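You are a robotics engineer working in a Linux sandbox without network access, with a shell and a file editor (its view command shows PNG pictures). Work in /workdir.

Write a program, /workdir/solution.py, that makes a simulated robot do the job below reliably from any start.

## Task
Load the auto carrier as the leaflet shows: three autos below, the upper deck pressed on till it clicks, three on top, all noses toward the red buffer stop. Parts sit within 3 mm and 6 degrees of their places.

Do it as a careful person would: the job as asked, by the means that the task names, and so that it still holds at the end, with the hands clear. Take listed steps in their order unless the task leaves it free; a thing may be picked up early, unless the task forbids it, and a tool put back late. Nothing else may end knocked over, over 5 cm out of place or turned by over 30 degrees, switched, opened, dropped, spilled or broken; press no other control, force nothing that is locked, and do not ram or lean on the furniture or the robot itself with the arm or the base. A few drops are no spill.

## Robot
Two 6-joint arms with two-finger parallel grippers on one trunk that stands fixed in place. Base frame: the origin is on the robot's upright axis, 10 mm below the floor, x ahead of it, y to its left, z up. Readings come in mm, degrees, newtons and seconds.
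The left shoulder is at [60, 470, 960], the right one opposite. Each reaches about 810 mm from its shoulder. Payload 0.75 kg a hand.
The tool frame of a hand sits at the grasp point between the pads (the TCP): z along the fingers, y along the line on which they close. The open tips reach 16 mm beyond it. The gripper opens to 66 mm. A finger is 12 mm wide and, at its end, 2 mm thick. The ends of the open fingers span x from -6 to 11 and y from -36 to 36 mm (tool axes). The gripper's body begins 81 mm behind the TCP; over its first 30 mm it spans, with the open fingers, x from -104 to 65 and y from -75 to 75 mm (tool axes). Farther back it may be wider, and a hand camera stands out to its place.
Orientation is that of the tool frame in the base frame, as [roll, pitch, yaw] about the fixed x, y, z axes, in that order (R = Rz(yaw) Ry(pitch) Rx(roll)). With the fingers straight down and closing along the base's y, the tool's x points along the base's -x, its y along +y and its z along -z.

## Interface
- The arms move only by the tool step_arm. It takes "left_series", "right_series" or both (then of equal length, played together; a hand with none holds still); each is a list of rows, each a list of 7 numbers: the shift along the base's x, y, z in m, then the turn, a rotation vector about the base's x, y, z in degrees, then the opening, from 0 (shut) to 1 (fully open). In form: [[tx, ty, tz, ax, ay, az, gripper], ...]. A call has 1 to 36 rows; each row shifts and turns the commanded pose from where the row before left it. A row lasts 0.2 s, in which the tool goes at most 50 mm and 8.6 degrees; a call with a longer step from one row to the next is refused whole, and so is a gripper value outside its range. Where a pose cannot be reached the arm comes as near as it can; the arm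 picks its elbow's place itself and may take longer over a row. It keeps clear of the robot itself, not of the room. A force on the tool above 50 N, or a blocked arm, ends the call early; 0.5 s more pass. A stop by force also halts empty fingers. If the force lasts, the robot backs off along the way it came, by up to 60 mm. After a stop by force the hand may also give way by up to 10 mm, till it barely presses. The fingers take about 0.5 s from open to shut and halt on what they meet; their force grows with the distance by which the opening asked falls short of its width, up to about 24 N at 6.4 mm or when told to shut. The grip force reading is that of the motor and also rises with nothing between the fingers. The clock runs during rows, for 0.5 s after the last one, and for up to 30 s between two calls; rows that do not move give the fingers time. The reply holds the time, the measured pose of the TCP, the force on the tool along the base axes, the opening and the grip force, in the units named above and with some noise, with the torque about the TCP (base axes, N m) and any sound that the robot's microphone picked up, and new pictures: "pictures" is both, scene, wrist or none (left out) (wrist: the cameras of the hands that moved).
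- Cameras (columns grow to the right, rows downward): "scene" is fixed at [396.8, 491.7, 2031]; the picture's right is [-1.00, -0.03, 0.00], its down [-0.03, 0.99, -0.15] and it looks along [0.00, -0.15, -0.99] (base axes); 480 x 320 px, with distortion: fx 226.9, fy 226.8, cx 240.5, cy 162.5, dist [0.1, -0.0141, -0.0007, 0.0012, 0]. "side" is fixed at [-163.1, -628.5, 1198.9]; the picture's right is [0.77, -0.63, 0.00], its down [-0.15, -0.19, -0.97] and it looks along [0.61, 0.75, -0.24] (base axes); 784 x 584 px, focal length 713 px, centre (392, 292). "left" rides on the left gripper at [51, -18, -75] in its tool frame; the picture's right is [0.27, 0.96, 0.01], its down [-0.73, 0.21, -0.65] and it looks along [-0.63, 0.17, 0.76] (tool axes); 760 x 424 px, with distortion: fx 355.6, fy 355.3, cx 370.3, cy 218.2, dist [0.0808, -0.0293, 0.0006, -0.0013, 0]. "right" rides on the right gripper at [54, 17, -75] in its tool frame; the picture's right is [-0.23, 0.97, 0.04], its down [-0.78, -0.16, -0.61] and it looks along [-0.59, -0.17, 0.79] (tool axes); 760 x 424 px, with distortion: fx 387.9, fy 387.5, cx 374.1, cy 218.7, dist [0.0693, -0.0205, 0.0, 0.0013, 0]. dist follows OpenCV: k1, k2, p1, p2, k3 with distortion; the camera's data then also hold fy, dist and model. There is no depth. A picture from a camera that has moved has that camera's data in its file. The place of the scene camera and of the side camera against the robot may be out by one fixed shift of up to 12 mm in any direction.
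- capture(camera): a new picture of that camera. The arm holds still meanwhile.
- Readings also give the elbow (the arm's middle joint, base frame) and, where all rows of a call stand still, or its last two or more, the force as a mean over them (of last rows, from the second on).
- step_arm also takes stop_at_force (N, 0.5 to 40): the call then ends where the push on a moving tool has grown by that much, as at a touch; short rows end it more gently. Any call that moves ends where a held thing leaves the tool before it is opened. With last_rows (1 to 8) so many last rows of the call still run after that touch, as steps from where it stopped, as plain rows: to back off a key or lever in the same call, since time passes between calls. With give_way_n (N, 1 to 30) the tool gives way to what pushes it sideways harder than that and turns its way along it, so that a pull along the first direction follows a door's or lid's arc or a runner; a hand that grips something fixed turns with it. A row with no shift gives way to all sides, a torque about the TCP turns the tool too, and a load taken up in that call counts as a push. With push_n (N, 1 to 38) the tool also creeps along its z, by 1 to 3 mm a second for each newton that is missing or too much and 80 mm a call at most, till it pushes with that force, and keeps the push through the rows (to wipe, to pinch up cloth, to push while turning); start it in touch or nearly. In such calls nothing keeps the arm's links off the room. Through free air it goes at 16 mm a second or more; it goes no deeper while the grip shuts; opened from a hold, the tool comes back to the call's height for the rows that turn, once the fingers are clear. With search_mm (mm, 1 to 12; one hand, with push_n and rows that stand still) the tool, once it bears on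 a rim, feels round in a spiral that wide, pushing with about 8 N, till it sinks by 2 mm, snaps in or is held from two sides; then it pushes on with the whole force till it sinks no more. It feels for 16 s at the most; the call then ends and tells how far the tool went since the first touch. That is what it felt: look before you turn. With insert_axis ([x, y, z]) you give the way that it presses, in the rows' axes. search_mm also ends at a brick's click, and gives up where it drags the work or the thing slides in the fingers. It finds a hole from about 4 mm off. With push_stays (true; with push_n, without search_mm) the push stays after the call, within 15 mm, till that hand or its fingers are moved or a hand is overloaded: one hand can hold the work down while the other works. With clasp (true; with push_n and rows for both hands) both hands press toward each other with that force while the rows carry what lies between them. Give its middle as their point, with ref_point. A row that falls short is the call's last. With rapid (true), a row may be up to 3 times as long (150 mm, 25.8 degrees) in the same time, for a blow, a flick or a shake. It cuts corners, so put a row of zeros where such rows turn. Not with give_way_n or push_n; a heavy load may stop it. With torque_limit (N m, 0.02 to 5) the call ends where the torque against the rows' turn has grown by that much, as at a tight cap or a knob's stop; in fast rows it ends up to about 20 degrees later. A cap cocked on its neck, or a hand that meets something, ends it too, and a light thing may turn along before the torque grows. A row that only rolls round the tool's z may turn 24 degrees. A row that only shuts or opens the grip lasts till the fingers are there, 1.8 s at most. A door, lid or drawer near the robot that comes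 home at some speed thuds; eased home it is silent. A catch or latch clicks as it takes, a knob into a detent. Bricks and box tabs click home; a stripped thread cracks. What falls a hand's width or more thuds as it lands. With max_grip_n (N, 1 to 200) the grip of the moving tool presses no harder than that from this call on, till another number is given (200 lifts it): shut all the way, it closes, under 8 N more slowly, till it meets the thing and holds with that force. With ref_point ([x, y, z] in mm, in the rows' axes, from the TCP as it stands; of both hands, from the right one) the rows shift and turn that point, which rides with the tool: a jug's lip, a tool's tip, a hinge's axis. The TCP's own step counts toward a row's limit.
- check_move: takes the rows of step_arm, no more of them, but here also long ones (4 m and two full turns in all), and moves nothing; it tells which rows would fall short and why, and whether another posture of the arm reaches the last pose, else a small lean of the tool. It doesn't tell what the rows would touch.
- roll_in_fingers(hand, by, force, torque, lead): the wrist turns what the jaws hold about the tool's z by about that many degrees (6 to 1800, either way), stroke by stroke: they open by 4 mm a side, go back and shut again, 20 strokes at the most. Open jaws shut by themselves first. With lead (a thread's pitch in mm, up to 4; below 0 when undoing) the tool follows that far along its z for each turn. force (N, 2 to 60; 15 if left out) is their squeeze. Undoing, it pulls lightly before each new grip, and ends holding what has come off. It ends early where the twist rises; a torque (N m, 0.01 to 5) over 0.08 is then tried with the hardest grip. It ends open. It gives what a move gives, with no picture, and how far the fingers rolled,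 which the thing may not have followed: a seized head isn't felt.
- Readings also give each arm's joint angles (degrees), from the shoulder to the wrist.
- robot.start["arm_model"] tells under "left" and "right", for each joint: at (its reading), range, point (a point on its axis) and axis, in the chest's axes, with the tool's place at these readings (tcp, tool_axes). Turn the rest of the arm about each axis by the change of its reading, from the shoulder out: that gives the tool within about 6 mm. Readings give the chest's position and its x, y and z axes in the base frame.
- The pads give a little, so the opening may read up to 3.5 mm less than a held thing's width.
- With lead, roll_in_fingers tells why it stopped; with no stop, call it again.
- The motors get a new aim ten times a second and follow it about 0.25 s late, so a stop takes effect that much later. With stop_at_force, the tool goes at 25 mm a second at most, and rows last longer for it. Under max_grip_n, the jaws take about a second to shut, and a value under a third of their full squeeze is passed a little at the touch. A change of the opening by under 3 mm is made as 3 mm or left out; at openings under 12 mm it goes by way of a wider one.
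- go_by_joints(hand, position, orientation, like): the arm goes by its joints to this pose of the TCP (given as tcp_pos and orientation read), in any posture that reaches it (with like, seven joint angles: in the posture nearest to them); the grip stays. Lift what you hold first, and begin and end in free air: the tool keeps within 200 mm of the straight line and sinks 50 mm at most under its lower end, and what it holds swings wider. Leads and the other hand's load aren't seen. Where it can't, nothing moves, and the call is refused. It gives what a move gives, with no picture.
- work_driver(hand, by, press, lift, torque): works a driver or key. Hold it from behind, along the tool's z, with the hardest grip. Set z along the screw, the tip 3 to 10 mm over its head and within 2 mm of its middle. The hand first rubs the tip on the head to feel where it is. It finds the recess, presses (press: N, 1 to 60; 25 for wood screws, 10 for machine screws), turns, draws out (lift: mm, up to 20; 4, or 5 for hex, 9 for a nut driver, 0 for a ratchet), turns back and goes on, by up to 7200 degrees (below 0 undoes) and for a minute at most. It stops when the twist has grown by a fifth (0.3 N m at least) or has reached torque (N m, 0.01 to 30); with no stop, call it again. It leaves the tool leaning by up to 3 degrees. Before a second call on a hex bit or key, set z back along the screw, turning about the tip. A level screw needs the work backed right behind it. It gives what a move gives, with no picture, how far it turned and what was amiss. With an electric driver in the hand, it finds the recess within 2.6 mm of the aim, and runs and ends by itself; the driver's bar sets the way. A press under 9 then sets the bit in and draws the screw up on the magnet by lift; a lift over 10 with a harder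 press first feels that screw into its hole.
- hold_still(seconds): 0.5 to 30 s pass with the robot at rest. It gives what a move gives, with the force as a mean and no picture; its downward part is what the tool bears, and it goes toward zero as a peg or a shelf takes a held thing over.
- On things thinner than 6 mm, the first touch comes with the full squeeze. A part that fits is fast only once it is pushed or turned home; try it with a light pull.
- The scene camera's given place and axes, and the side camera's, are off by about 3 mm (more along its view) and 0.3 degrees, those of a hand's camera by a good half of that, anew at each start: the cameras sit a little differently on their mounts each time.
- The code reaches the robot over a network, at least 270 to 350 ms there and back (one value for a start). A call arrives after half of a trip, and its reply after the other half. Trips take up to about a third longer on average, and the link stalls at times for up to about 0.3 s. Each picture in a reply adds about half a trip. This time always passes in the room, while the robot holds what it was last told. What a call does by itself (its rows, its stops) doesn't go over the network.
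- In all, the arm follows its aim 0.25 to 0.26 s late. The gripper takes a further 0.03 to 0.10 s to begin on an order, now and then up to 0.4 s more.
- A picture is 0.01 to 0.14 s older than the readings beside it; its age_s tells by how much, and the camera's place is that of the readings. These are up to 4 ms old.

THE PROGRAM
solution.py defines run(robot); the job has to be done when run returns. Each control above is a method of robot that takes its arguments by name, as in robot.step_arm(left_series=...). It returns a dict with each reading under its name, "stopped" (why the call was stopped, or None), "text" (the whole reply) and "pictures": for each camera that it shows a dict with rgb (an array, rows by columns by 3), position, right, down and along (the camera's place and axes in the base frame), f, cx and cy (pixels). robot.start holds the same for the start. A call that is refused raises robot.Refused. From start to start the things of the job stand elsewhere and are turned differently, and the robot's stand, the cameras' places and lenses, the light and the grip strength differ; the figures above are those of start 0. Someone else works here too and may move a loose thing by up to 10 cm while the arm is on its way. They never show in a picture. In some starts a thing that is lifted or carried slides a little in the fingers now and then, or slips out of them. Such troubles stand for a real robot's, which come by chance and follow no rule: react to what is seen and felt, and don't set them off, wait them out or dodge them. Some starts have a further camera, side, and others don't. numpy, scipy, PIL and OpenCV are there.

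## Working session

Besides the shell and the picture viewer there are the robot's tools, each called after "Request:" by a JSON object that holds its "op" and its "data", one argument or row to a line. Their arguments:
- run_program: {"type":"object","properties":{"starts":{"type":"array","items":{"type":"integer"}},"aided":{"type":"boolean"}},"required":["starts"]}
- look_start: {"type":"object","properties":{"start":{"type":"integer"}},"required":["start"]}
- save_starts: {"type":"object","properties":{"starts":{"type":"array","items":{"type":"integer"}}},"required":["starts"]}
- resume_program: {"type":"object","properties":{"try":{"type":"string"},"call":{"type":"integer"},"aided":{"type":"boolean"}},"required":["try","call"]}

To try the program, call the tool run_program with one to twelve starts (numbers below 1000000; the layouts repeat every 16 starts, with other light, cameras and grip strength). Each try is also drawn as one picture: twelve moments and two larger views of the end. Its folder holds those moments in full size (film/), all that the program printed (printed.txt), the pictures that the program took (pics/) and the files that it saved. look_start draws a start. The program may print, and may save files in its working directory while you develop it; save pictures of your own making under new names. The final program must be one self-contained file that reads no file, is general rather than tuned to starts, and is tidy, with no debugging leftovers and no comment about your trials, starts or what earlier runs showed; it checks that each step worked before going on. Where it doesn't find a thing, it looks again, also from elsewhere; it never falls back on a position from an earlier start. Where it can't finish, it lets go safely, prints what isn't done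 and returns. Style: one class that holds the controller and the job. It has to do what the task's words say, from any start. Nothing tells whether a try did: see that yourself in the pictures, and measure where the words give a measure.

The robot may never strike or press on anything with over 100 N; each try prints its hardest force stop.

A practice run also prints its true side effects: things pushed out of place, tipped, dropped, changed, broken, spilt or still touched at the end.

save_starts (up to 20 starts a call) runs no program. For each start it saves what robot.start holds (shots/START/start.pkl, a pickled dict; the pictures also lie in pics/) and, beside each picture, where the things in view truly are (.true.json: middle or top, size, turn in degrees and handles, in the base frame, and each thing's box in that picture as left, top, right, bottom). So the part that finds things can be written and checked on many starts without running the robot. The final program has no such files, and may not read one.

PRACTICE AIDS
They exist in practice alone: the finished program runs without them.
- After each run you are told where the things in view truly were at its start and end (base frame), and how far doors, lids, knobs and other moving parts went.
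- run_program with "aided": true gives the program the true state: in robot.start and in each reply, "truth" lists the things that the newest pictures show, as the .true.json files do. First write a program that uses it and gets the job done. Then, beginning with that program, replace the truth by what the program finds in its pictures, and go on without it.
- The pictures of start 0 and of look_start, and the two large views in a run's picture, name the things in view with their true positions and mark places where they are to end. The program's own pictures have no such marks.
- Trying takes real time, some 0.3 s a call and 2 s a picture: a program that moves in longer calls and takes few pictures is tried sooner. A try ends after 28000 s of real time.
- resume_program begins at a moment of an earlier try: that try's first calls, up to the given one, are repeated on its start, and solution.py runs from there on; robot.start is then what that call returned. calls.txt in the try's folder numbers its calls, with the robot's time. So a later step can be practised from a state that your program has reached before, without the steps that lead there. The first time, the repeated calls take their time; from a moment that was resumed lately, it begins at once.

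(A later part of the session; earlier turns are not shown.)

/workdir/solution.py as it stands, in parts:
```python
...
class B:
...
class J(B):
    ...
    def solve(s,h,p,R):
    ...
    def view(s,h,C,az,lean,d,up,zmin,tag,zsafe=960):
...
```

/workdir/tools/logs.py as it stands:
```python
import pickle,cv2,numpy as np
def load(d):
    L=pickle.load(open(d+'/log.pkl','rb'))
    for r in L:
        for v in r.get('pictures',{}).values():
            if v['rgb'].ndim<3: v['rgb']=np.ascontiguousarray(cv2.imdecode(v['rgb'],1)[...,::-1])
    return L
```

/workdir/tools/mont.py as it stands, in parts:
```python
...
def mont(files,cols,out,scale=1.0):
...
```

View /workdir/view/a.png

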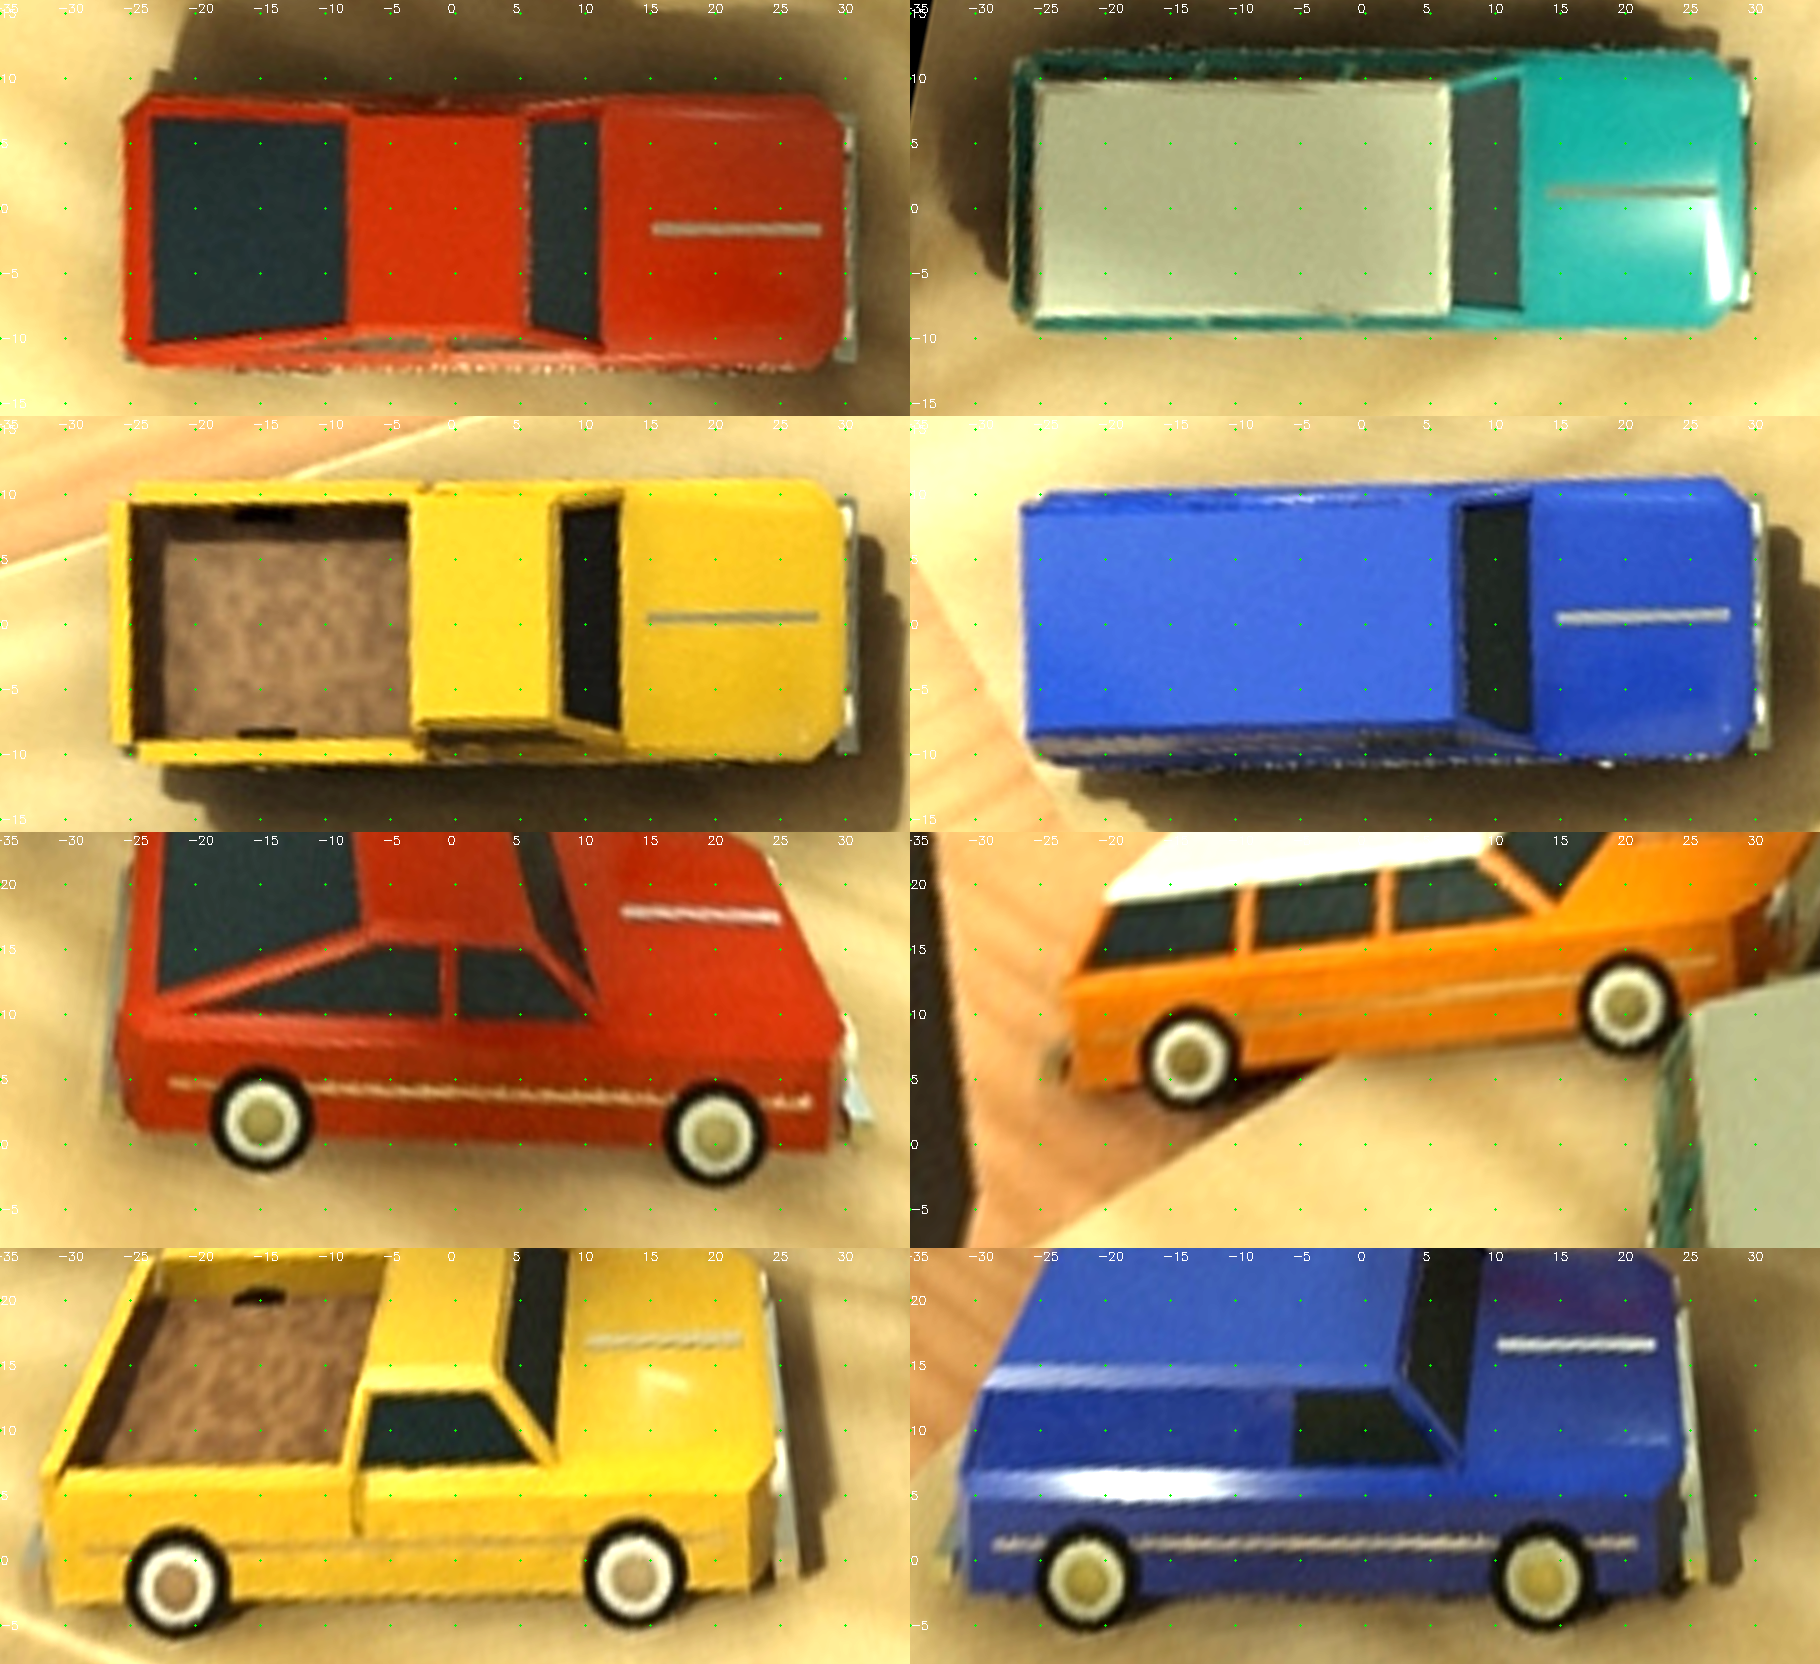

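```bash
cd /workdir; mkdir -p dev
cat > dev/geom.py <<'E'
from types import SimpleNamespace as Record

import cv2
import numpy as np
from scipy.optimize import least_squares
from scipy.spatial import ConvexHull
from scipy.spatial.transform import Rotation

# ---- BEGIN
# ----------------------------------------------------------------- poses

def pose(place=(0, 0, 0), turn=(0, 0, 0)):
    """The 4x4 pose with this place and this rotation vector (degrees)."""
    T = np.eye(4)
    T[:3, :3] = cv2.Rodrigues(np.radians(np.array(turn, float)))[0]
    T[:3, 3] = place
    return T


def shift(x=0.0, y=0.0, z=0.0):
    return pose(place=(x, y, z))


def turn(x=0.0, y=0.0, z=0.0):
    return pose(turn=(x, y, z))


def inv(T):
    return np.linalg.inv(T)


def apply(T, points):
    return np.asarray(points, float) @ T[:3, :3].T + T[:3, 3]


def twist(T):
    """A pose as six numbers: its place and its rotation vector."""
    return np.r_[T[:3, 3], Rotation.from_matrix(T[:3, :3]).as_rotvec(degrees=True)]


def gap(A, B):
    """The shift and the turn, both in base axes, that lead from pose A to pose B."""
    return np.r_[B[:3, 3] - A[:3, 3], twist(B @ inv(A))[3:]]


def moved(T, step):
    """The pose T after a shift and a turn that are given in base axes."""
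    return shift(*T[:3, 3]) @ pose(step[:3], step[3:]) @ shift(*-T[:3, 3]) @ T


def scaled(T, factor):
    """The same pose with its place in other units."""
    T = T.copy()
    T[:3, 3] *= factor
    return T


def heading(T):
    return np.degrees(np.arctan2(T[1, 0], T[0, 0]))


def tilt(T):
    return np.degrees(np.arccos(np.clip(T[2, 2], -1, 1)))


def norm(v):
    return np.linalg.norm(v, axis=-1)
E
cat > dev/vision.py <<'E'
from geom import *
# ---- BEGIN
# ---------------------------------------------------------------- shapes

PAINT = {
    "red": (150, 28, 22), "orange": (205, 105, 20), "yellow": (195, 160, 35),
    "teal": (25, 125, 125), "blue": (32, 55, 150), "white": (185, 185, 180),
    "glass": (26, 32, 37), "tyre": (18, 18, 18), "load bed": (100, 72, 52),
    "chock": (170, 135, 25), "floor": (95, 95, 95), "sill": (155, 158, 162),
    "oxide": (100, 40, 32), "buffer": (165, 25, 22), "plinth": (58, 38, 30),
    "finger": (30, 30, 30),
}


def box(x0, x1, y0, y1, z0, z1):
    return [(x, y, z) for x in (x0, x1) for y in (y0, y1) for z in (z0, z1)]


def across(*points):
    """These corners together with their mirror images on the other flank."""
    return [(x, side * y, z) for x, y, z in points for side in (1, -1)]


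def shape(solids):
    """A body made of convex solids, each given as (paint, corners)."""
    planes, first, spots, ways = [], [], [], []
    for _, corners in solids:
        hull = ConvexHull(corners)
        first.append(len(planes))
        planes.extend(np.unique(hull.equations.round(5), axis=0))
        for i, k in np.ndindex(hull.neighbors.shape):
            j = hull.neighbors[i, k]
            if i < j and hull.equations[i, :3] @ hull.equations[j, :3] < 0.999:
                a, b = hull.points[np.delete(hull.simplices[i], k)]
                length = norm(b - a)
                count = int(min(length / 1.4, 4 * np.sqrt(length)))
                spots += [a + (b - a) * (n + 0.5) / count for n in range(count)]
                ways += [(b - a) / length] * count
    return Record(solids=[np.array(c, float) for _, c in solids],
                  paints=np.array([list(PAINT).index(p) for p, _ in solids]),
                  planes=np.array(planes), first=np.array(first),
                  spots=np.array(spots), ways=np.array(ways))


def cast(body, eye, rays):
    """For each ray from the eye: where it meets the body (in ray lengths) and on which paint."""
    room = -(body.planes[:, :3] @ eye + body.planes[:, 3]).astype(np.float32)
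    slope = body.planes[:, :3].astype(np.float32) @ rays.T.astype(np.float32)
    reach = room[:, None] / (slope + 1e-12)
    depth, paint = np.full(len(rays), np.inf), np.full(len(rays), -1)
    for a, b, colour in zip(body.first, [*body.first[1:], None], body.paints):
        enter = np.where(slope[a:b] < 0, reach[a:b], -np.inf).max(0)
        leave = np.where(slope[a:b] < 0, np.inf, reach[a:b]).min(0)
        hit = (enter < leave) & (enter < depth) & (enter > 0)
        depth[hit], paint[hit] = enter[hit], colour
    return depth, paint


# -------------------------------------------------------------- pictures

def tone(rgb):
    """Colours as two hue axes and a damped brightness, so that shade changes them little."""
    axes = np.array([[0.707, -0.707, 0], [0.408, 0.408, -0.816], [0.13, 0.13, 0.13]], np.float32)
    return np.log(np.maximum(np.asarray(rgb, np.float32), 0) + 10) @ axes.T


TONES = tone(list(PAINT.values()))


def develop(picture, gains=1.0):
    """A picture freed of lens distortion and colour cast, with its lens matrix."""
    K = np.array([[picture["f"], 0, picture["cx"] - 0.5],
                  [0, picture.get("fy", picture["f"]), picture["cy"] - 0.5], [0, 0, 1]])
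    rgb = np.asarray(picture["rgb"], np.float32)
    size = rgb.shape[1::-1]
    lens = np.array(picture.get("dist", np.zeros(5)), float)
    u, v = cv2.initUndistortRectifyMap(K, lens, None, K, size, cv2.CV_32F)
    rgb = cv2.remap(rgb, u, v, cv2.INTER_LINEAR, borderMode=cv2.BORDER_REPLICATE)
    clear = (u > 1) & (v > 1) & (u < size[0] - 2) & (v < size[1] - 2)
    return Record(rgb=rgb * np.float32(gains), K=K, clear=clear.astype(np.uint8))


def project(view, points):
    """Pixels of points that are given in the camera's frame."""
    p = points @ view.K.T
    return p[..., :2] / np.maximum(p[..., 2:], 1.0)


def sample(image, pixels):
    """The image's values at these pixels (rows by columns by 2); zero outside it."""
    return cv2.remap(image, pixels.astype(np.float32), None, cv2.INTER_LINEAR)


def outline(view, body, T, margin=0):
    """The mask of the pixels that a body covers."""
    mask = np.zeros(view.clear.shape, np.uint8)
    for corners in body.solids:
        pixels = np.clip(project(view, apply(T, corners)), -2e4, 2e4)
        cv2.fillConvexPoly(mask, cv2.convexHull(pixels.round().astype(np.int32)), 1)
    return cv2.dilate(mask, np.ones((2 * margin + 1,) * 2, np.uint8))


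def visible_edges(view, body, T, clear):
    """The body's edge points at which one paint meets another, or the background, in this view."""
    spots = apply(T, body.spots)
    keep = (spots[:, 2] > 10) & (sample(clear, project(view, spots)[None])[0] > 0)
    spots, ways = body.spots[keep], body.ways[keep]
    eye = inv(T)[:3, 3]
    rays = spots - eye
    aside = np.cross(rays, ways)
    facing = norm(aside) / norm(rays)
    aside *= (0.6 / view.K[0, 0] / np.maximum(facing, 1e-6))[:, None]
    depth, paint = cast(body, eye, np.r_[rays - aside, rays + aside])
    depth, paint = depth.reshape(2, -1), paint.reshape(2, -1)
    behind = (1 - depth.min(0)) * norm(rays)
    good = (paint[0] != paint[1]) & (np.abs(behind) < 2.0) & (facing > 0.25)
    return Record(spots=spots[good], ways=ways[good], paints=paint[:, good], index=np.flatnonzero(keep)[good])


def edge_matches(view, edges, T, clear, reach):
    """Across each edge point: where the picture has edges, and how well their colours suit it."""
    spots = apply(T, edges.spots)
    pixels = project(view, spots)
    along = project(view, apply(T, edges.spots + edges.ways)) - pixels
    weight = np.minimum(norm(along) / 2, 1)
    along /= norm(along)[:, None]
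    normal = np.c_[-along[:, 1], along[:, 0]]
    steps = np.arange(-reach - 2, reach + 2.1, 0.5)
    lines = pixels[:, None] + steps[:, None] * normal[:, None]
    rgb = sum(sample(view.rgb, lines + k * along[:, None]) for k in (-1.2, 0, 1.2)) / 3
    seen = sample(clear, lines) > 0
    slope = norm(rgb[:, 4:] + rgb[:, 3:-1] - rgb[:, 1:-3] - rgb[:, :-4])
    low, mid, high = slope[:, 1:-3], slope[:, 2:-2], slope[:, 3:-1]
    peak = (mid > low) & (mid >= high) & (mid > 10) & seen[:, :-8] & seen[:, 8:]
    offset = steps[4:-4] + 0.25 * (high - low) / np.maximum(2 * mid - low - high, 1e-3) * peak
    tones = tone(rgb)
    known = edges.paints >= 0
    apart = norm(tones - TONES[edges.paints][:, :, None])
    both = known.all(0)
    apart = np.where(both[:, None], apart, np.minimum(apart, 1.0) * known[:, :, None])
    contrast = np.where(both, norm(TONES[edges.paints[0]] - TONES[edges.paints[1]]), 0.4)
    side = (apart[0] - apart[1]) / contrast[:, None]
    sharp = mid / np.maximum(cv2.dilate(slope, np.ones((1, 9)))[:, 2:-2], 1)
    suit = np.clip(side[:, 8:] - side[:, :-8], 0, 1) * peak * sharp
    pull = normal @ view.K[:2, :2] / spots[:, 2:]
    pull = np.c_[pull, -(pull * spots[:, :2]).sum(1) / spots[:, 2]] @ T[:3, :3]
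    jacobian = np.c_[pull, np.radians(np.cross(edges.spots, pull))]
    return Record(offset=offset, suit=suit, weight=weight, jacobian=jacobian, pixels=pixels, normal=normal)


def fit(view, body, guess, doubt, clear, reaches=(10, 5, 3), start=None):
    """Lay a body's edges on the picture's, near a guessed pose in the camera's frame.

    doubt gives how far off the guess may be, along and about the body's axes. The result has
    the pose, the share of the visible edges that were met, and the information on the pose.
    """
    T = guess if start is None else start
    prior = np.diag(1 / np.square(doubt, dtype=float))
    for reach in reaches:
        edges = visible_edges(view, body, T, clear)
        if len(edges.spots) < 12:
            return Record(pose=T, share=0.0, count=0, info=np.zeros((6, 6)))
        match = edge_matches(view, edges, T, clear, reach)
        J, drift, step = match.jacobian, twist(inv(guess) @ T), np.zeros(6)
        for width in np.geomspace(reach / 2, max(reach / 6, 0.6), 8):
            miss = match.offset - (J @ step)[:, None]
            votes = match.suit ** 2 * np.exp(-0.5 * (miss / width) ** 2)
            total = votes.sum(1)
            aim = (votes * match.offset).sum(1) / (total + 1e-9)
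            weight = match.weight * total / (total + 0.15) / (1 + width ** 2)
            info = J.T @ (J * weight[:, None])
            step = np.linalg.solve(info + prior, J.T @ (weight * aim) - prior @ drift)
        T = T @ pose(step[:3], step[3:])
    miss = match.offset - (J @ step)[:, None]
    met = (np.minimum(2 * match.suit, 1) * np.exp(-0.5 * miss ** 2)).max(1)
    return Record(pose=T, share=np.average(met, weights=match.weight), count=met @ match.weight, info=info,
                  dbg=(edges, match, aim, weight, step, met))
E
cat > tools/pmodels.py <<'E'
from vision import *
VAL={}
def P(n,v): return VAL.setdefault(n,v)
def bays(z):
    S=[]
    for k in(-1,0,1):
        c=k*72
        for e in(1,-1):
            w=P('ck_w',10.8);h=P('ck_h',2.4)
            S.append(('chock',across((c+e*P('ck_in',18.5),w,z),(c+e*P('ck_top',21),w,z+h),(c+e*P('ck_out',23.4),w,z+h),(c+e*P('ck_out',23.4),w,z))))
            h=P('rl_h',2.4);l=P('rl_l',21)
            S.append(('chock',[(c+x,e*y,z+zz) for x in(-l,l) for y,zz in((P('rl_in',10.8),0),(P('rl_top',12.2),h),(P('rl_out',12.7),h),(P('rl_out',12.7),0))]))
    return S
def carrier():
    L=P('fl_l',116);W=P('fl_w',17);l=P('fl_gl',115);w=P('fl_gw',16)
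    S=[('oxide',box(-L,L,-W,W,P('fl_b',-4),P('fl_t',-.1))),('floor',box(-l,l,-w,w,-1,0))]+bays(0)
    for a in(1,-1):
        for b in(1,-1):
            x=a*P('so_x',108);y=b*P('so_y',14);r=P('so_r',3.2)
            S.append(('oxide',box(x-r,x+r,y-r,y+r,0,P('so_h',5))))
    w=P('pl_w',35)
    S.append(('plinth',box(P('pl_0',-150),P('pl_1',150),-w,w,P('pl_b',-32),P('pl_t',-17))))
    w=P('bu_w',13)
    S.append(('buffer',box(P('bu_0',126),P('bu_1',129.5),-w,w,P('bu_b',-2),P('bu_t',7))))
    for b in(1,-1):
        S.append(('buffer',[(x,b*y,z) for y in(P('st_0',7),P('st_1',9.5)) for x,z in((P('bu_1',129.5),P('st_t',5)),(P('st_x',131),P('st_t',5)),(P('st_e',143),P('st_b',-13)),(P('bu_1',129.5),P('st_b',-13)))]))
    return S
def deck():
    f=P('dk_f',22.5);L=P('dk_l',114);i=P('dk_in',15.3);o=P('dk_out',16.7);b=P('dk_b',18)
    S=[('floor',box(-P('dk_fl',113.5),P('dk_fl',113.5),-i,i,f-1.5,f))]+bays(f)
    for e in(1,-1):
        S.append(('sill',box(-L,L,e*i,e*o,b,26)))
        for x in(-P('lg_x',108),-P('lg_m',36),P('lg_m',36),P('lg_x',108)):
            r=P('lg_r',1.4);y=e*P('lg_y',14.5)
            S.append(('sill',box(x-r,x+r,y-r,y+r,P('lg_z',0) if abs(x)>50 else P('lg_zm',0),f-1.6)))
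    return S
def pane(pts,d): return pts+[tuple(np.add(p,d)) for p in pts]
def auto(paint,kind):
    w=P('b_w',10.3);lo=P('b_lo',2.4);sh=P('b_sh',9.4);top=P('b_top',11);tw=P('b_tw',9.2)
    nose=[(P('n_x',28),P('n_w',8),P('n_lo',3)),(P('n_x',28),P('n_w',8),P('n_z',8.6)),(P('n_x2',26),w,lo),(P('n_x2',26),w,P('n_sh',9)),(P('n_x2',26),tw,P('n_top',10.2))]
    ring=lambda x:[(x,w,lo),(x,w,sh),(x,tw,top)]
    tail=ring(P('t_x2',-26.5))+[(P('t_x',-28),P('t_w',8.8),P('t_lo',3)),(P('t_x',-28),P('t_w',8.8),P('t_z',10))]
    k=kind[0]+'_'
    d=dict(coupe=(-26,-9,4,10,7.8,16),wagon=(-27.5,-26,6,11.5,8.2,16),van=(-27.5,-26.5,6,11.5,8,16.4),pickup=(-4,-3,6,11.5,7.8,16.4))[kind]
    r0,r1,f1,f0,rw,rz=[P(k+n,v) for n,v in zip('r0 r1 f1 f0 rw rz'.split(),d)]
    if kind=='pickup':
        S=[(paint,across(*nose,*ring(11),*ring(r0)))]
        i=P('p_in',9);h=P('p_h',11);t=P('p_t',-26.6)
        S+=[(paint,box(t,r0,e*i,e*w,lo,h)) for e in(1,-1)]+[(paint,box(P('p_t2',-28),t,-P('p_tw',9.3),P('p_tw',9.3),lo,h)),('load bed',box(t,r0,-i,i,3,P('p_f',7)))]
    else: S=[(paint,across(*nose,*ring(11),*tail))]
    S.append((paint,across((r0,tw,top),(r1,rw,rz),(f1,rw,rz),(f0,tw,top))))
    def lerp(a,b,t): return a+(b-a)*t
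    def screen(x0,x1,n,sg,t0=.06,t1=.92):
        t0=P(k+n+'t0',t0*10)/10;t1=P(k+n+'t1',t1*10)/10
        return ('glass',pane(across((lerp(x0,x1,t0)+sg*.1,P(k+n+'w0',8.5),lerp(top,rz,t0)+.1),(lerp(x0,x1,t1)+sg*.1,P(k+n+'w1',7.3),lerp(top,rz,t1)+.1)),(-sg*.2,0,-.2)))
    S.append(screen(f0,f1,'ws',1))
    if kind!='van': S.append(screen(r0,r1,'rs',-1))
    d=dict(coupe=(-22,-8,3,8.5),wagon=(-26,-25,5,10),van=(-3,-3,5,10),pickup=(-3,-2,5,10))[kind]
    xs=[P(k+'sw%d'%i,v) for i,v in enumerate(d)]
    t0=P(k+'swt0',.6)/10;t1=P(k+'swt1',8.6)/10
    for e in(1,-1):
        S.append(('glass',pane([(x,e*(lerp(tw,rw,t)+.15),lerp(top,rz,t)) for x,t in zip(xs,(t0,t1,t1,t0))],(0,-e*.3,0))))
        for x in(17.5,-17.5):
            a=np.radians(np.arange(15,360,30))
            S.append(('tyre',[(x+P('wh_r',4.1)*np.cos(t),e*y,4+P('wh_r',4.1)*np.sin(t)) for t in a for y in(8,P('wh_y',10.6))]))
            S.append(('white',[(x+P('wh_r2',2.8)*np.cos(t),e*y,4+P('wh_r2',2.8)*np.sin(t)) for t in a for y in(10,P('wh_y',10.6)+.1)]))
    if kind=='wagon': S.append(('white',box(P('wr0',-26),P('wr1',6),-P('wrw',8.3),P('wrw',8.3),rz-.2,P('wrz',16.4))))
    return S
KIND={'red':'coupe','white':'coupe','teal':'wagon','orange':'wagon','yellow':'pickup','blue':'van'}
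def solids(n): return carrier() if n=='carrier' else deck() if n=='deck' else auto(n,KIND[n])
def short(n): return {'auto carrier':'carrier','upper deck':'deck'}.get(n, n.split()[0] if n.split()[0] in KIND and ' model ' in n else None)
def true_pose(t):
    n=short(t['name']); s=t['size'][0]/{'carrier':300,'deck':228}.get(n,58.4)
    z=t['centre'][2]+{'carrier':12.5,'deck':-13}.get(n,-8.2)*s
    return shift(*t['centre'][:2],z)@turn(z=t['yaw'])
def cam_pose(c):
    T=np.eye(4);T[:3,:3]=Rotation.from_matrix(np.c_[c['right'],c['down'],c['along']]).as_matrix();T[:3,3]=c['position'];return T
def draw(view,res,k=2,crop=True,gain=1.4):
    im=cv2.resize(np.clip(view.rgb[...,::-1]*gain,0,255).astype(np.uint8),None,fx=k,fy=k,interpolation=cv2.INTER_CUBIC)
    A=[]
    for r in (res if isinstance(res,list) else [res]):
        if not hasattr(r,'dbg'): continue
        e,m,aim,w,st,met=r.dbg
        px=(project(view,apply(r.pose,e.spots))+.5)*k-.5;A.append(px)
        for p,g in zip(px,met): cv2.circle(im,(int(round(p[0])),int(round(p[1]))),1,(0,255,0) if g>.5 else (255,0,255),-1)
    if crop and A:
        A=np.vstack(A);a=np.maximum(A.min(0)-15,0).astype(int);b=(A.max(0)+15).astype(int);im=im[a[1]:b[1],a[0]:b[0]].copy()
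    return im
E
cat > tools/mk1.py <<'E'
import sys,time; sys.path[:0]=['tools','dev']
from logs import *; from mont import mont; from pmodels import *
np.set_printoptions(suppress=True,precision=2,linewidth=200)
L=load('runs/006_start0');s=322/300
T={short(t['name']):t for t in L[0]['truth']}
masks={}
for h in('left','right'):
    A=np.array([develop(r['pictures'][h]).rgb.max(2) for r in L if h in r['pictures']])
    m=(np.percentile(A,75,axis=0)<75).astype(np.uint8)
    m=cv2.morphologyEx(m,cv2.MORPH_CLOSE,np.ones((15,15)));m=cv2.morphologyEx(m,cv2.MORPH_OPEN,np.ones((5,5)))
    masks[h]=1-cv2.dilate(m,np.ones((9,9)))
obs=[];ims={}
SH={n:shape(solids(n)) for n in ['carrier','deck',*KIND]}
for i,r in enumerate(L):
  for h in('left','right'):
    if h not in r['pictures'] or r['tag'] in('leaflet',): continue
    c=r['pictures'][h];v=develop(c,(1,1.05,1.25) if h=='left' else (1,1,1.25));clear=v.clear&masks[h]
    for n in SH:
        if (n=='carrier')!=(h=='left') and n not in ('white','orange'): continue
        G=scaled(inv(cam_pose(c))@true_pose(T[n]),1/s)
        if norm(G[:3,3])>(330 if n in('carrier','deck') else 200) or len(visible_edges(v,SH[n],G,clear).spots)<100: continue
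        best=None;rng=np.random.default_rng(0)
        for k in range(12):
            S=turn(*rng.normal(0,1.5,3))@G
            f=fit(v,SH[n],S,[15,15,8,6,6,6],clear,(20,10,5,3))
            if best is None or f.count>best.count: best=f
        if best.share>.5 and best.count>50:
            obs.append((i,h,n,best.pose)); ims.setdefault(n,[]).append(draw(v,best))
        print(i,h,n,'%.2f %d'%(best.share,best.count),twist(inv(G)@best.pose))
pickle.dump((obs,masks),open('tools/obs.pkl','wb'))
E
time python3 tools/mk1.py | awk 'NR<=40 || NR%4==0'
```

```text
3 left carrier 0.53 426 [-1.27  2.4   1.58 -3.65  2.9  -3.2 ]
3 left orange 0.77 406 [ -2.35  -2.19 -12.57   3.61  -3.27  -3.83]
6 left carrier 0.58 382 [ 6.95 16.61 14.86  0.34  3.53 -4.46]
6 left orange 0.08 33 [-0.57 12.92  2.03 -2.47  0.84  7.06]
9 left carrier 0.51 379 [-2.33 -3.54 -2.93 -3.59  3.75 -3.21]
12 left carrier 0.64 331 [ 4.74  8.28 10.87 -0.63  3.3  -4.65]
15 left carrier 0.59 214 [ 2.77  1.03  8.51 -0.55  2.07 -4.46]
18 left carrier 0.25 168 [ 7.61  4.63 12.33  0.81  3.06 -2.71]
21 left carrier 0.46 294 [ 2.76  1.39  0.88  2.2   4.95 -5.03]
24 left carrier 0.49 225 [  1.86 -10.76  -3.66   0.43   2.69  -6.41]
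27 left carrier 0.57 199 [ 7.11 14.75 29.47  4.22 11.46 -4.2 ]
27 left white 0.53 48 [ 6.07 -2.62  0.58  3.53 -2.63 -4.44]
30 left carrier 0.50 133 [ 0.62  2.89 10.26  0.99 10.54 -3.68]
33 left carrier 0.50 338 [ 2.41  8.15 11.37  2.2   7.03 -4.63]
36 left carrier 0.59 276 [-3.88 -4.09 -3.65  1.66  5.42 -3.5 ]
39 left carrier 0.56 397 [ 0.77  0.87  3.06  1.25  6.59 -4.67]
42 left carrier 0.59 316 [ -3.42  -7.09 -11.13   0.39   5.03  -2.92]
45 left carrier 0.46 381 [ 6.08 -1.14  0.95  5.2   7.17 -4.59]
48 left carrier 0.59 483 [ 1.52 -9.24 -6.4   0.48  7.07 -4.16]
55 right deck 0.33 33 [ 0.72 -6.13 -1.44 -6.81  2.07 -2.18]
55 right red 0.52 216 [ 1.41  2.27  7.05 -0.9  -3.8  -1.35]
55 right teal 0.67 240 [ 0.1   2.52  8.56 -1.57  4.96 -2.07]
55 right yellow 0.56 120 [-1.63  0.26  2.73 -2.03 10.6  -1.52]
55 right blue 0.64 160 [ 2.91  2.12  3.82 -0.69 -4.81 -0.54]
58 right deck 0.47 144 [ 4.49 -4.61 -8.23  0.    1.44 -1.29]
58 right red 0.50 151 [-1.54 -1.88 -1.   -0.57  0.99 -1.74]
58 right teal 0.61 238 [ 3.3   5.19 -6.08  2.92 -1.53 -3.93]
61 right deck 0.49 113 [ 3.87 -6.28 -4.82  1.19  2.74 -0.15]
61 right red 0.66 288 [ 1.86 -0.39 -0.22  1.48 -0.12 -3.66]
61 right yellow 0.63 163 [-2.08  3.1  -0.11 -0.76 -3.01 -1.95]
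61 right blue 0.68 147 [-3.97  2.73 -2.53  0.06 -2.73 -0.67]
64 right deck 0.74 94 [ 1.78 -2.23 -8.76  1.54  0.23 -1.37]
64 right red 0.50 228 [-1.04 -2.31 -2.26  3.38 -0.11 -1.61]
64 right white 0.67 237 [ 5.28 -1.97  4.1  -0.67 -9.68 -1.89]
64 right teal 0.70 322 [ 6.33 -1.4  -0.68  1.42 -5.42 -4.03]
67 right red 0.68 214 [ 1.97  1.32  6.45  1.47 -0.85 -2.66]
67 right teal 0.52 202 [ 3.88  2.84  6.65 -2.28 -1.84 -1.24]
70 right red 0.51 230 [ 2.42 -1.69  1.44  2.32 -2.1  -2.47]
70 right yellow 0.64 122 [-3.65  1.74  8.61 -1.12 12.65 -1.09]
73 right deck 0.53 285 [ 0.77 -4.49 -4.59 -0.02  2.18 -1.65]
76 right white 0.68 125 [ 8.67  1.28  9.99 -2.04 -8.94 -0.87]
79 right red 0.58 249 [-0.49 -0.9   2.21 -4.18 -0.44 -0.85]
82 right white 0.74 194 [ 5.83  2.05  9.56 -0.92 -7.14 -2.15]
85 right blue 0.60 116 [-1.61 -0.79  2.73 -0.86 -0.54 -2.42]
91 right red 0.60 170 [ 3.88  2.18  7.28  0.68 -0.66 -1.75]
97 right red 0.56 191 [  4.95   2.59   7.83   2.29 -11.47  -4.31]
100 right red 0.64 225 [ 2.65 -1.25 -0.46  1.3   0.16 -3.01]
103 right red 0.71 213 [ 1.58 -0.63  4.67  1.91 -0.65 -3.47]
106 right yellow 0.69 207 [ 1.88  1.45  3.75 -0.22 -4.59 -1.76]
109 right blue 0.69 107 [-0.83 -1.91  3.83 -0.52 -1.21 -2.27]
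115 right yellow 0.60 202 [ 3.29  1.    4.    2.59 -1.04 -1.97]
121 right deck 0.56 96 [-0.19  0.17  4.42  4.23  2.57 -1.75]
124 right blue 0.74 213 [-2.71  0.23 -3.03 -0.69 -2.17 -0.82]
130 right deck 0.58 67 [-3.64 -7.88  6.77 -1.91  4.78 -0.26]
136 right deck 0.54 302 [ 1.72 -1.08 -0.89  0.19  2.11 -2.38]
142 right deck 0.58 242 [ 0.71  2.58  5.88  0.75  1.68 -2.24]
148 right deck 0.50 343 [ 0.45 -1.12 -0.47  0.45  1.64 -2.38]
151 right teal 0.67 146 [ 4.36  0.37  3.71 -5.31 -3.39 -0.35]
real	0m29.750s
user	0m57.067s
sys	0m0.293s
```

```bash
cd /workdir; export OMP_NUM_THREADS=1 OPENBLAS_NUM_THREADS=1; cat > tools/mk2.py <<'E'
import sys,time,json,os; sys.path[:0]=['tools','dev']
from logs import *; from mont import mont; from pmodels import *
import pmodels
np.set_printoptions(suppress=True,precision=2,linewidth=200)
def interp(sol):
    A=[];B=[];Tt=[];o=0
    for _,corners in sol:
        hull=ConvexHull(corners)
        for i,k in np.ndindex(hull.neighbors.shape):
            j=hull.neighbors[i,k]
            if i<j and hull.equations[i,:3]@hull.equations[j,:3]<.999:
                ia,ib=np.delete(hull.simplices[i],k);l=norm(hull.points[ia]-hull.points[ib]);c=int(min(l/1.4,4*np.sqrt(l)))
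                for n in range(c):A.append(o+ia);B.append(o+ib);Tt.append((n+.5)/c)
        o+=len(corners)
    return np.array(A),np.array(B),np.array(Tt)
verts=lambda sol:np.vstack([c for _,c in sol]).astype(float)
def bundle(O,solids,iters,reach,sig=1.0,init=None,doubt=[15,15,8,6,6,6]):
    names=sorted({o['n'] for o in O})
    for n in names: solids(n)
    keys=list(VAL); x0=np.array([(init or VAL).get(k,VAL[k]) for k in keys])
    for it in range(iters):
        D={};SH={}
        for n in names:
            sol=solids(n);SH[n]=shape(sol);A,B,t=interp(sol);V=verts(sol);d=[]
            for k in keys:
                VAL[k]+=1e-3;d.append((verts(solids(n))-V)/1e-3);VAL[k]-=1e-3
            d=np.array(d);D[n]=d[:,A]*(1-t)[:,None]+d[:,B]*t[:,None]
        H=np.eye(len(keys))/sig**2;g=(x0-np.array([VAL[k] for k in keys]))/sig**2;sh={}
        for o in O:
            f=fit(o['v'],SH[o['n']],o['T'],doubt,o['clear'],(6,reach));o['T']=f.pose;o['f']=f
            if not f.count: continue
            e,m,aim,w,st,met=f.dbg
            Jp=np.einsum('kij,ij->ik',D[o['n']][:,e.index],m.jacobian[:,:3]);J=m.jacobian;r=aim-J@st
            Hi=np.linalg.inv(J.T@(J*w[:,None])+np.diag(1/np.square(doubt,dtype=float)));C=Jp.T@(J*w[:,None])
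            H+=Jp.T@(Jp*w[:,None])-C@Hi@C.T;g+=Jp.T@(w*r)-C@Hi@(J.T@(w*r))
            sh.setdefault(o['n'],[]).append(f.share)
        dx=np.linalg.solve(H,g)
        for k,d in zip(keys,dx):VAL[k]+=d
        print(it,'%.2f'%np.abs(dx).max(),{k:round(float(np.mean(v)),2) for k,v in sh.items()})
def getobs():
    L=load('runs/006_start0');obs,masks=pickle.load(open('tools/obs.pkl','rb'));O=[];VV={}
    for i,h,n,T in obs:
        if (i,h) not in VV: VV[i,h]=develop(L[i]['pictures'][h],(1,1.05,1.25) if h=='left' else (1,1,1.25))
        v=VV[i,h];O.append(dict(i=i,h=h,n=n,T=T,v=v,clear=v.clear&masks[h],r=L[i]))
    return L,O,masks
if __name__=='__main__':
    L,O,masks=getobs()
    for n in ['carrier','deck',*KIND]: solids(n)
    init=dict(VAL)
    if os.path.exists('tools/val.json'): VAL.update(json.load(open('tools/val.json')))
    bundle(O,solids,4,9,init=init);bundle(O,solids,4,5,init=init)
    json.dump(VAL,open('tools/val.json','w'));print({k:round(float(v),1) for k,v in VAL.items()})
    pickle.dump(([(o['i'],o['h'],o['n'],o['T']) for o in O],masks),open('tools/obs.pkl','wb'))
    mont([draw(o['v'],o['f'],1.25,False) for o in O if o['n'] =='carrier'][:8:2]+[draw(o['v'],o['f'],1.25,False) for o in O if o['n'] =='deck'][-6::4],2,'view/a.png')
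    mont([draw(o['v'],o['f'],2)[:390,:390] for o in O if short(o['r']['tag'])==o['n'] and o['n'] in KIND][:20],5,'view/b.png')
E
time python3 tools/mk2.py
```

```text
0 2.84 {'carrier': 0.54, 'orange': 0.73, 'red': 0.54, 'teal': 0.58, 'yellow': 0.58, 'blue': 0.67, 'deck': 0.54, 'white': 0.67}
1 1.48 {'carrier': 0.72, 'orange': 0.84, 'red': 0.7, 'teal': 0.69, 'yellow': 0.68, 'blue': 0.72, 'deck': 0.71, 'white': 0.75}
2 1.50 {'carrier': 0.75, 'orange': 0.83, 'red': 0.73, 'teal': 0.73, 'yellow': 0.72, 'blue': 0.74, 'deck': 0.72, 'white': 0.75}
3 0.61 {'carrier': 0.77, 'orange': 0.49, 'red': 0.74, 'teal': 0.41, 'yellow': 0.72, 'blue': 0.74, 'deck': 0.71, 'white': 0.76}
0 0.46 {'carrier': 0.78, 'orange': 0.46, 'red': 0.74, 'teal': 0.44, 'yellow': 0.73, 'blue': 0.75, 'deck': 0.73, 'white': 0.77}
1 0.49 {'carrier': 0.79, 'orange': 0.5, 'red': 0.74, 'teal': 0.42, 'yellow': 0.74, 'blue': 0.76, 'deck': 0.73, 'white': 0.77}
2 0.83 {'carrier': 0.79, 'orange': 0.48, 'red': 0.74, 'teal': 0.43, 'yellow': 0.74, 'blue': 0.76, 'deck': 0.73, 'white': 0.77}
3 0.51 {'carrier': 0.79, 'orange': 0.46, 'red': 0.73, 'teal': 0.42, 'yellow': 0.74, 'blue': 0.76, 'deck': 0.73, 'white': 0.77}
{'fl_l': 118.1, 'fl_w': 18.3, 'fl_gl': 117.1, 'fl_gw': 17.0, 'fl_b': -2.7, 'fl_t': -0.7, 'ck_w': 11.4, 'ck_h': 2.3, 'ck_in': 19.4, 'ck_top': 21.4, 'ck_out': 23.9, 'rl_h': 3.8, 'rl_l': 21.6, 'rl_in': 11.4, 'rl_top': 12.8, 'rl_out': 12.8, 'so_x': 107.9, 'so_y': 14.4, 'so_r': 3.4, 'so_h': 4.2, 'pl_w': 34.8, 'pl_0': -150.0, 'pl_1': 149.7, 'pl_b': -32.0, 'pl_t': -19.1, 'bu_w': 14.0, 'bu_0': 129.7, 'bu_1': 133.0, 'bu_b': -6.8, 'bu_t': 1.4, 'st_0': 7.4, 'st_1': 10.1, 'st_t': 2.6, 'st_x': 131.0, 'st_e': 145.5, 'st_b': -13.2, 'dk_f': 22.5, 'dk_l': 113.9, 'dk_in': 15.5, 'dk_out': 17.0, 'dk_b': 16.9, 'dk_fl': 113.9, 'lg_x':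 108.1, 'lg_m': 36.1, 'lg_r': 0.9, 'lg_y': 15.6, 'lg_z': 1.4, 'lg_zm': 1.3, 'b_w': 11.0, 'b_lo': 2.6, 'b_sh': 7.5, 'b_top': 11.1, 'b_tw': 10.0, 'n_x': 28.6, 'n_w': 8.4, 'n_lo': 4.0, 'n_z': 10.5, 'n_x2': 26.3, 'n_sh': 9.9, 'n_top': 10.5, 't_x2': -27.6, 't_x': -28.8, 't_w': 8.8, 't_lo': 0.9, 't_z': 8.5, 'c_r0': -25.3, 'c_r1': -9.9, 'c_f1': 4.0, 'c_f0': 9.2, 'c_rw': 8.9, 'c_rz': 16.0, 'c_wst0': -0.0, 'c_wst1': 9.9, 'c_wsw0': 9.0, 'c_wsw1': 7.8, 'c_rst0': -0.5, 'c_rst1': 10.0, 'c_rsw0': 8.9, 'c_rsw1': 7.7, 'c_sw0': -22.6, 'c_sw1': -8.3, 'c_sw2': 2.9, 'c_sw3': 8.3, 'c_swt0': 0.4, 'c_swt1': 9.9, 'wh_y': 11.1, 'wh_r': 4.2, 'wh_r2': 2.9, 'w_r0': -27.5, 'w_r1': -25.3, 'w_f1': 6.0, 'w_f0': 11.3, 'w_rw': 9.2, 'w_rz': 16.1, 'w_wst0': -0.0, 'w_wst1': 9.9, 'w_wsw0': 9.1, 'w_wsw1': 7.9, 'w_rst0': 0.2, 'w_rst1': 9.8, 'w_rsw0': 9.0, 'w_rsw1': 7.6, 'w_sw0': -26.1, 'w_sw1': -25.0, 'w_sw2': 5.2, 'w_sw3': 10.3, 'w_swt0': 0.0, 'w_swt1': 9.9, 'wr0': -25.3, 'wr1': 6.0, 'wrw': 9.1, 'wrz': 16.0, 'p_r0': -4.7, 'p_r1': -4.2, 'p_f1': 7.1, 'p_f0': 11.3, 'p_rw': 9.0, 'p_rz': 15.9, 'p_in': 9.5, 'p_h': 10.7, 'p_t': -27.2, 'p_t2': -28.7, 'p_tw': 9.3, 'p_f': 7.0, 'p_wst0': -0.1, 'p_wst1': 10.0, 'p_wsw0': 8.9, 'p_wsw1': 7.9, 'p_rst0': 0.2, 'p_rst1': 10.1, 'p_rsw0': 9.1, 'p_rsw1': 7.8, 'p_sw0': -4.0, 'p_sw1': -3.1, 'p_sw2': 6.0, 'p_sw3': 10.2, 'p_swt0': 0.2, 'p_swt1': 9.8, 'v_r0': -28.0, 'v_r1': -26.6, 'v_f1': 6.4, 'v_f0': 11.3, 'v_rw': 9.0, 'v_rz': 16.1, 'v_wst0': 0.0, 'v_wst1': 10.0, 'v_wsw0': 9.2, 'v_wsw1': 7.8, 'v_sw0': -2.0, 'v_sw1': -2.0, 'v_sw2': 5.4, 'v_sw3': 11.1, 'v_swt0': 0.1, 'v_swt1': 9.9}
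real	0m13.259s
user	0m13.047s
sys	0m0.407s
```

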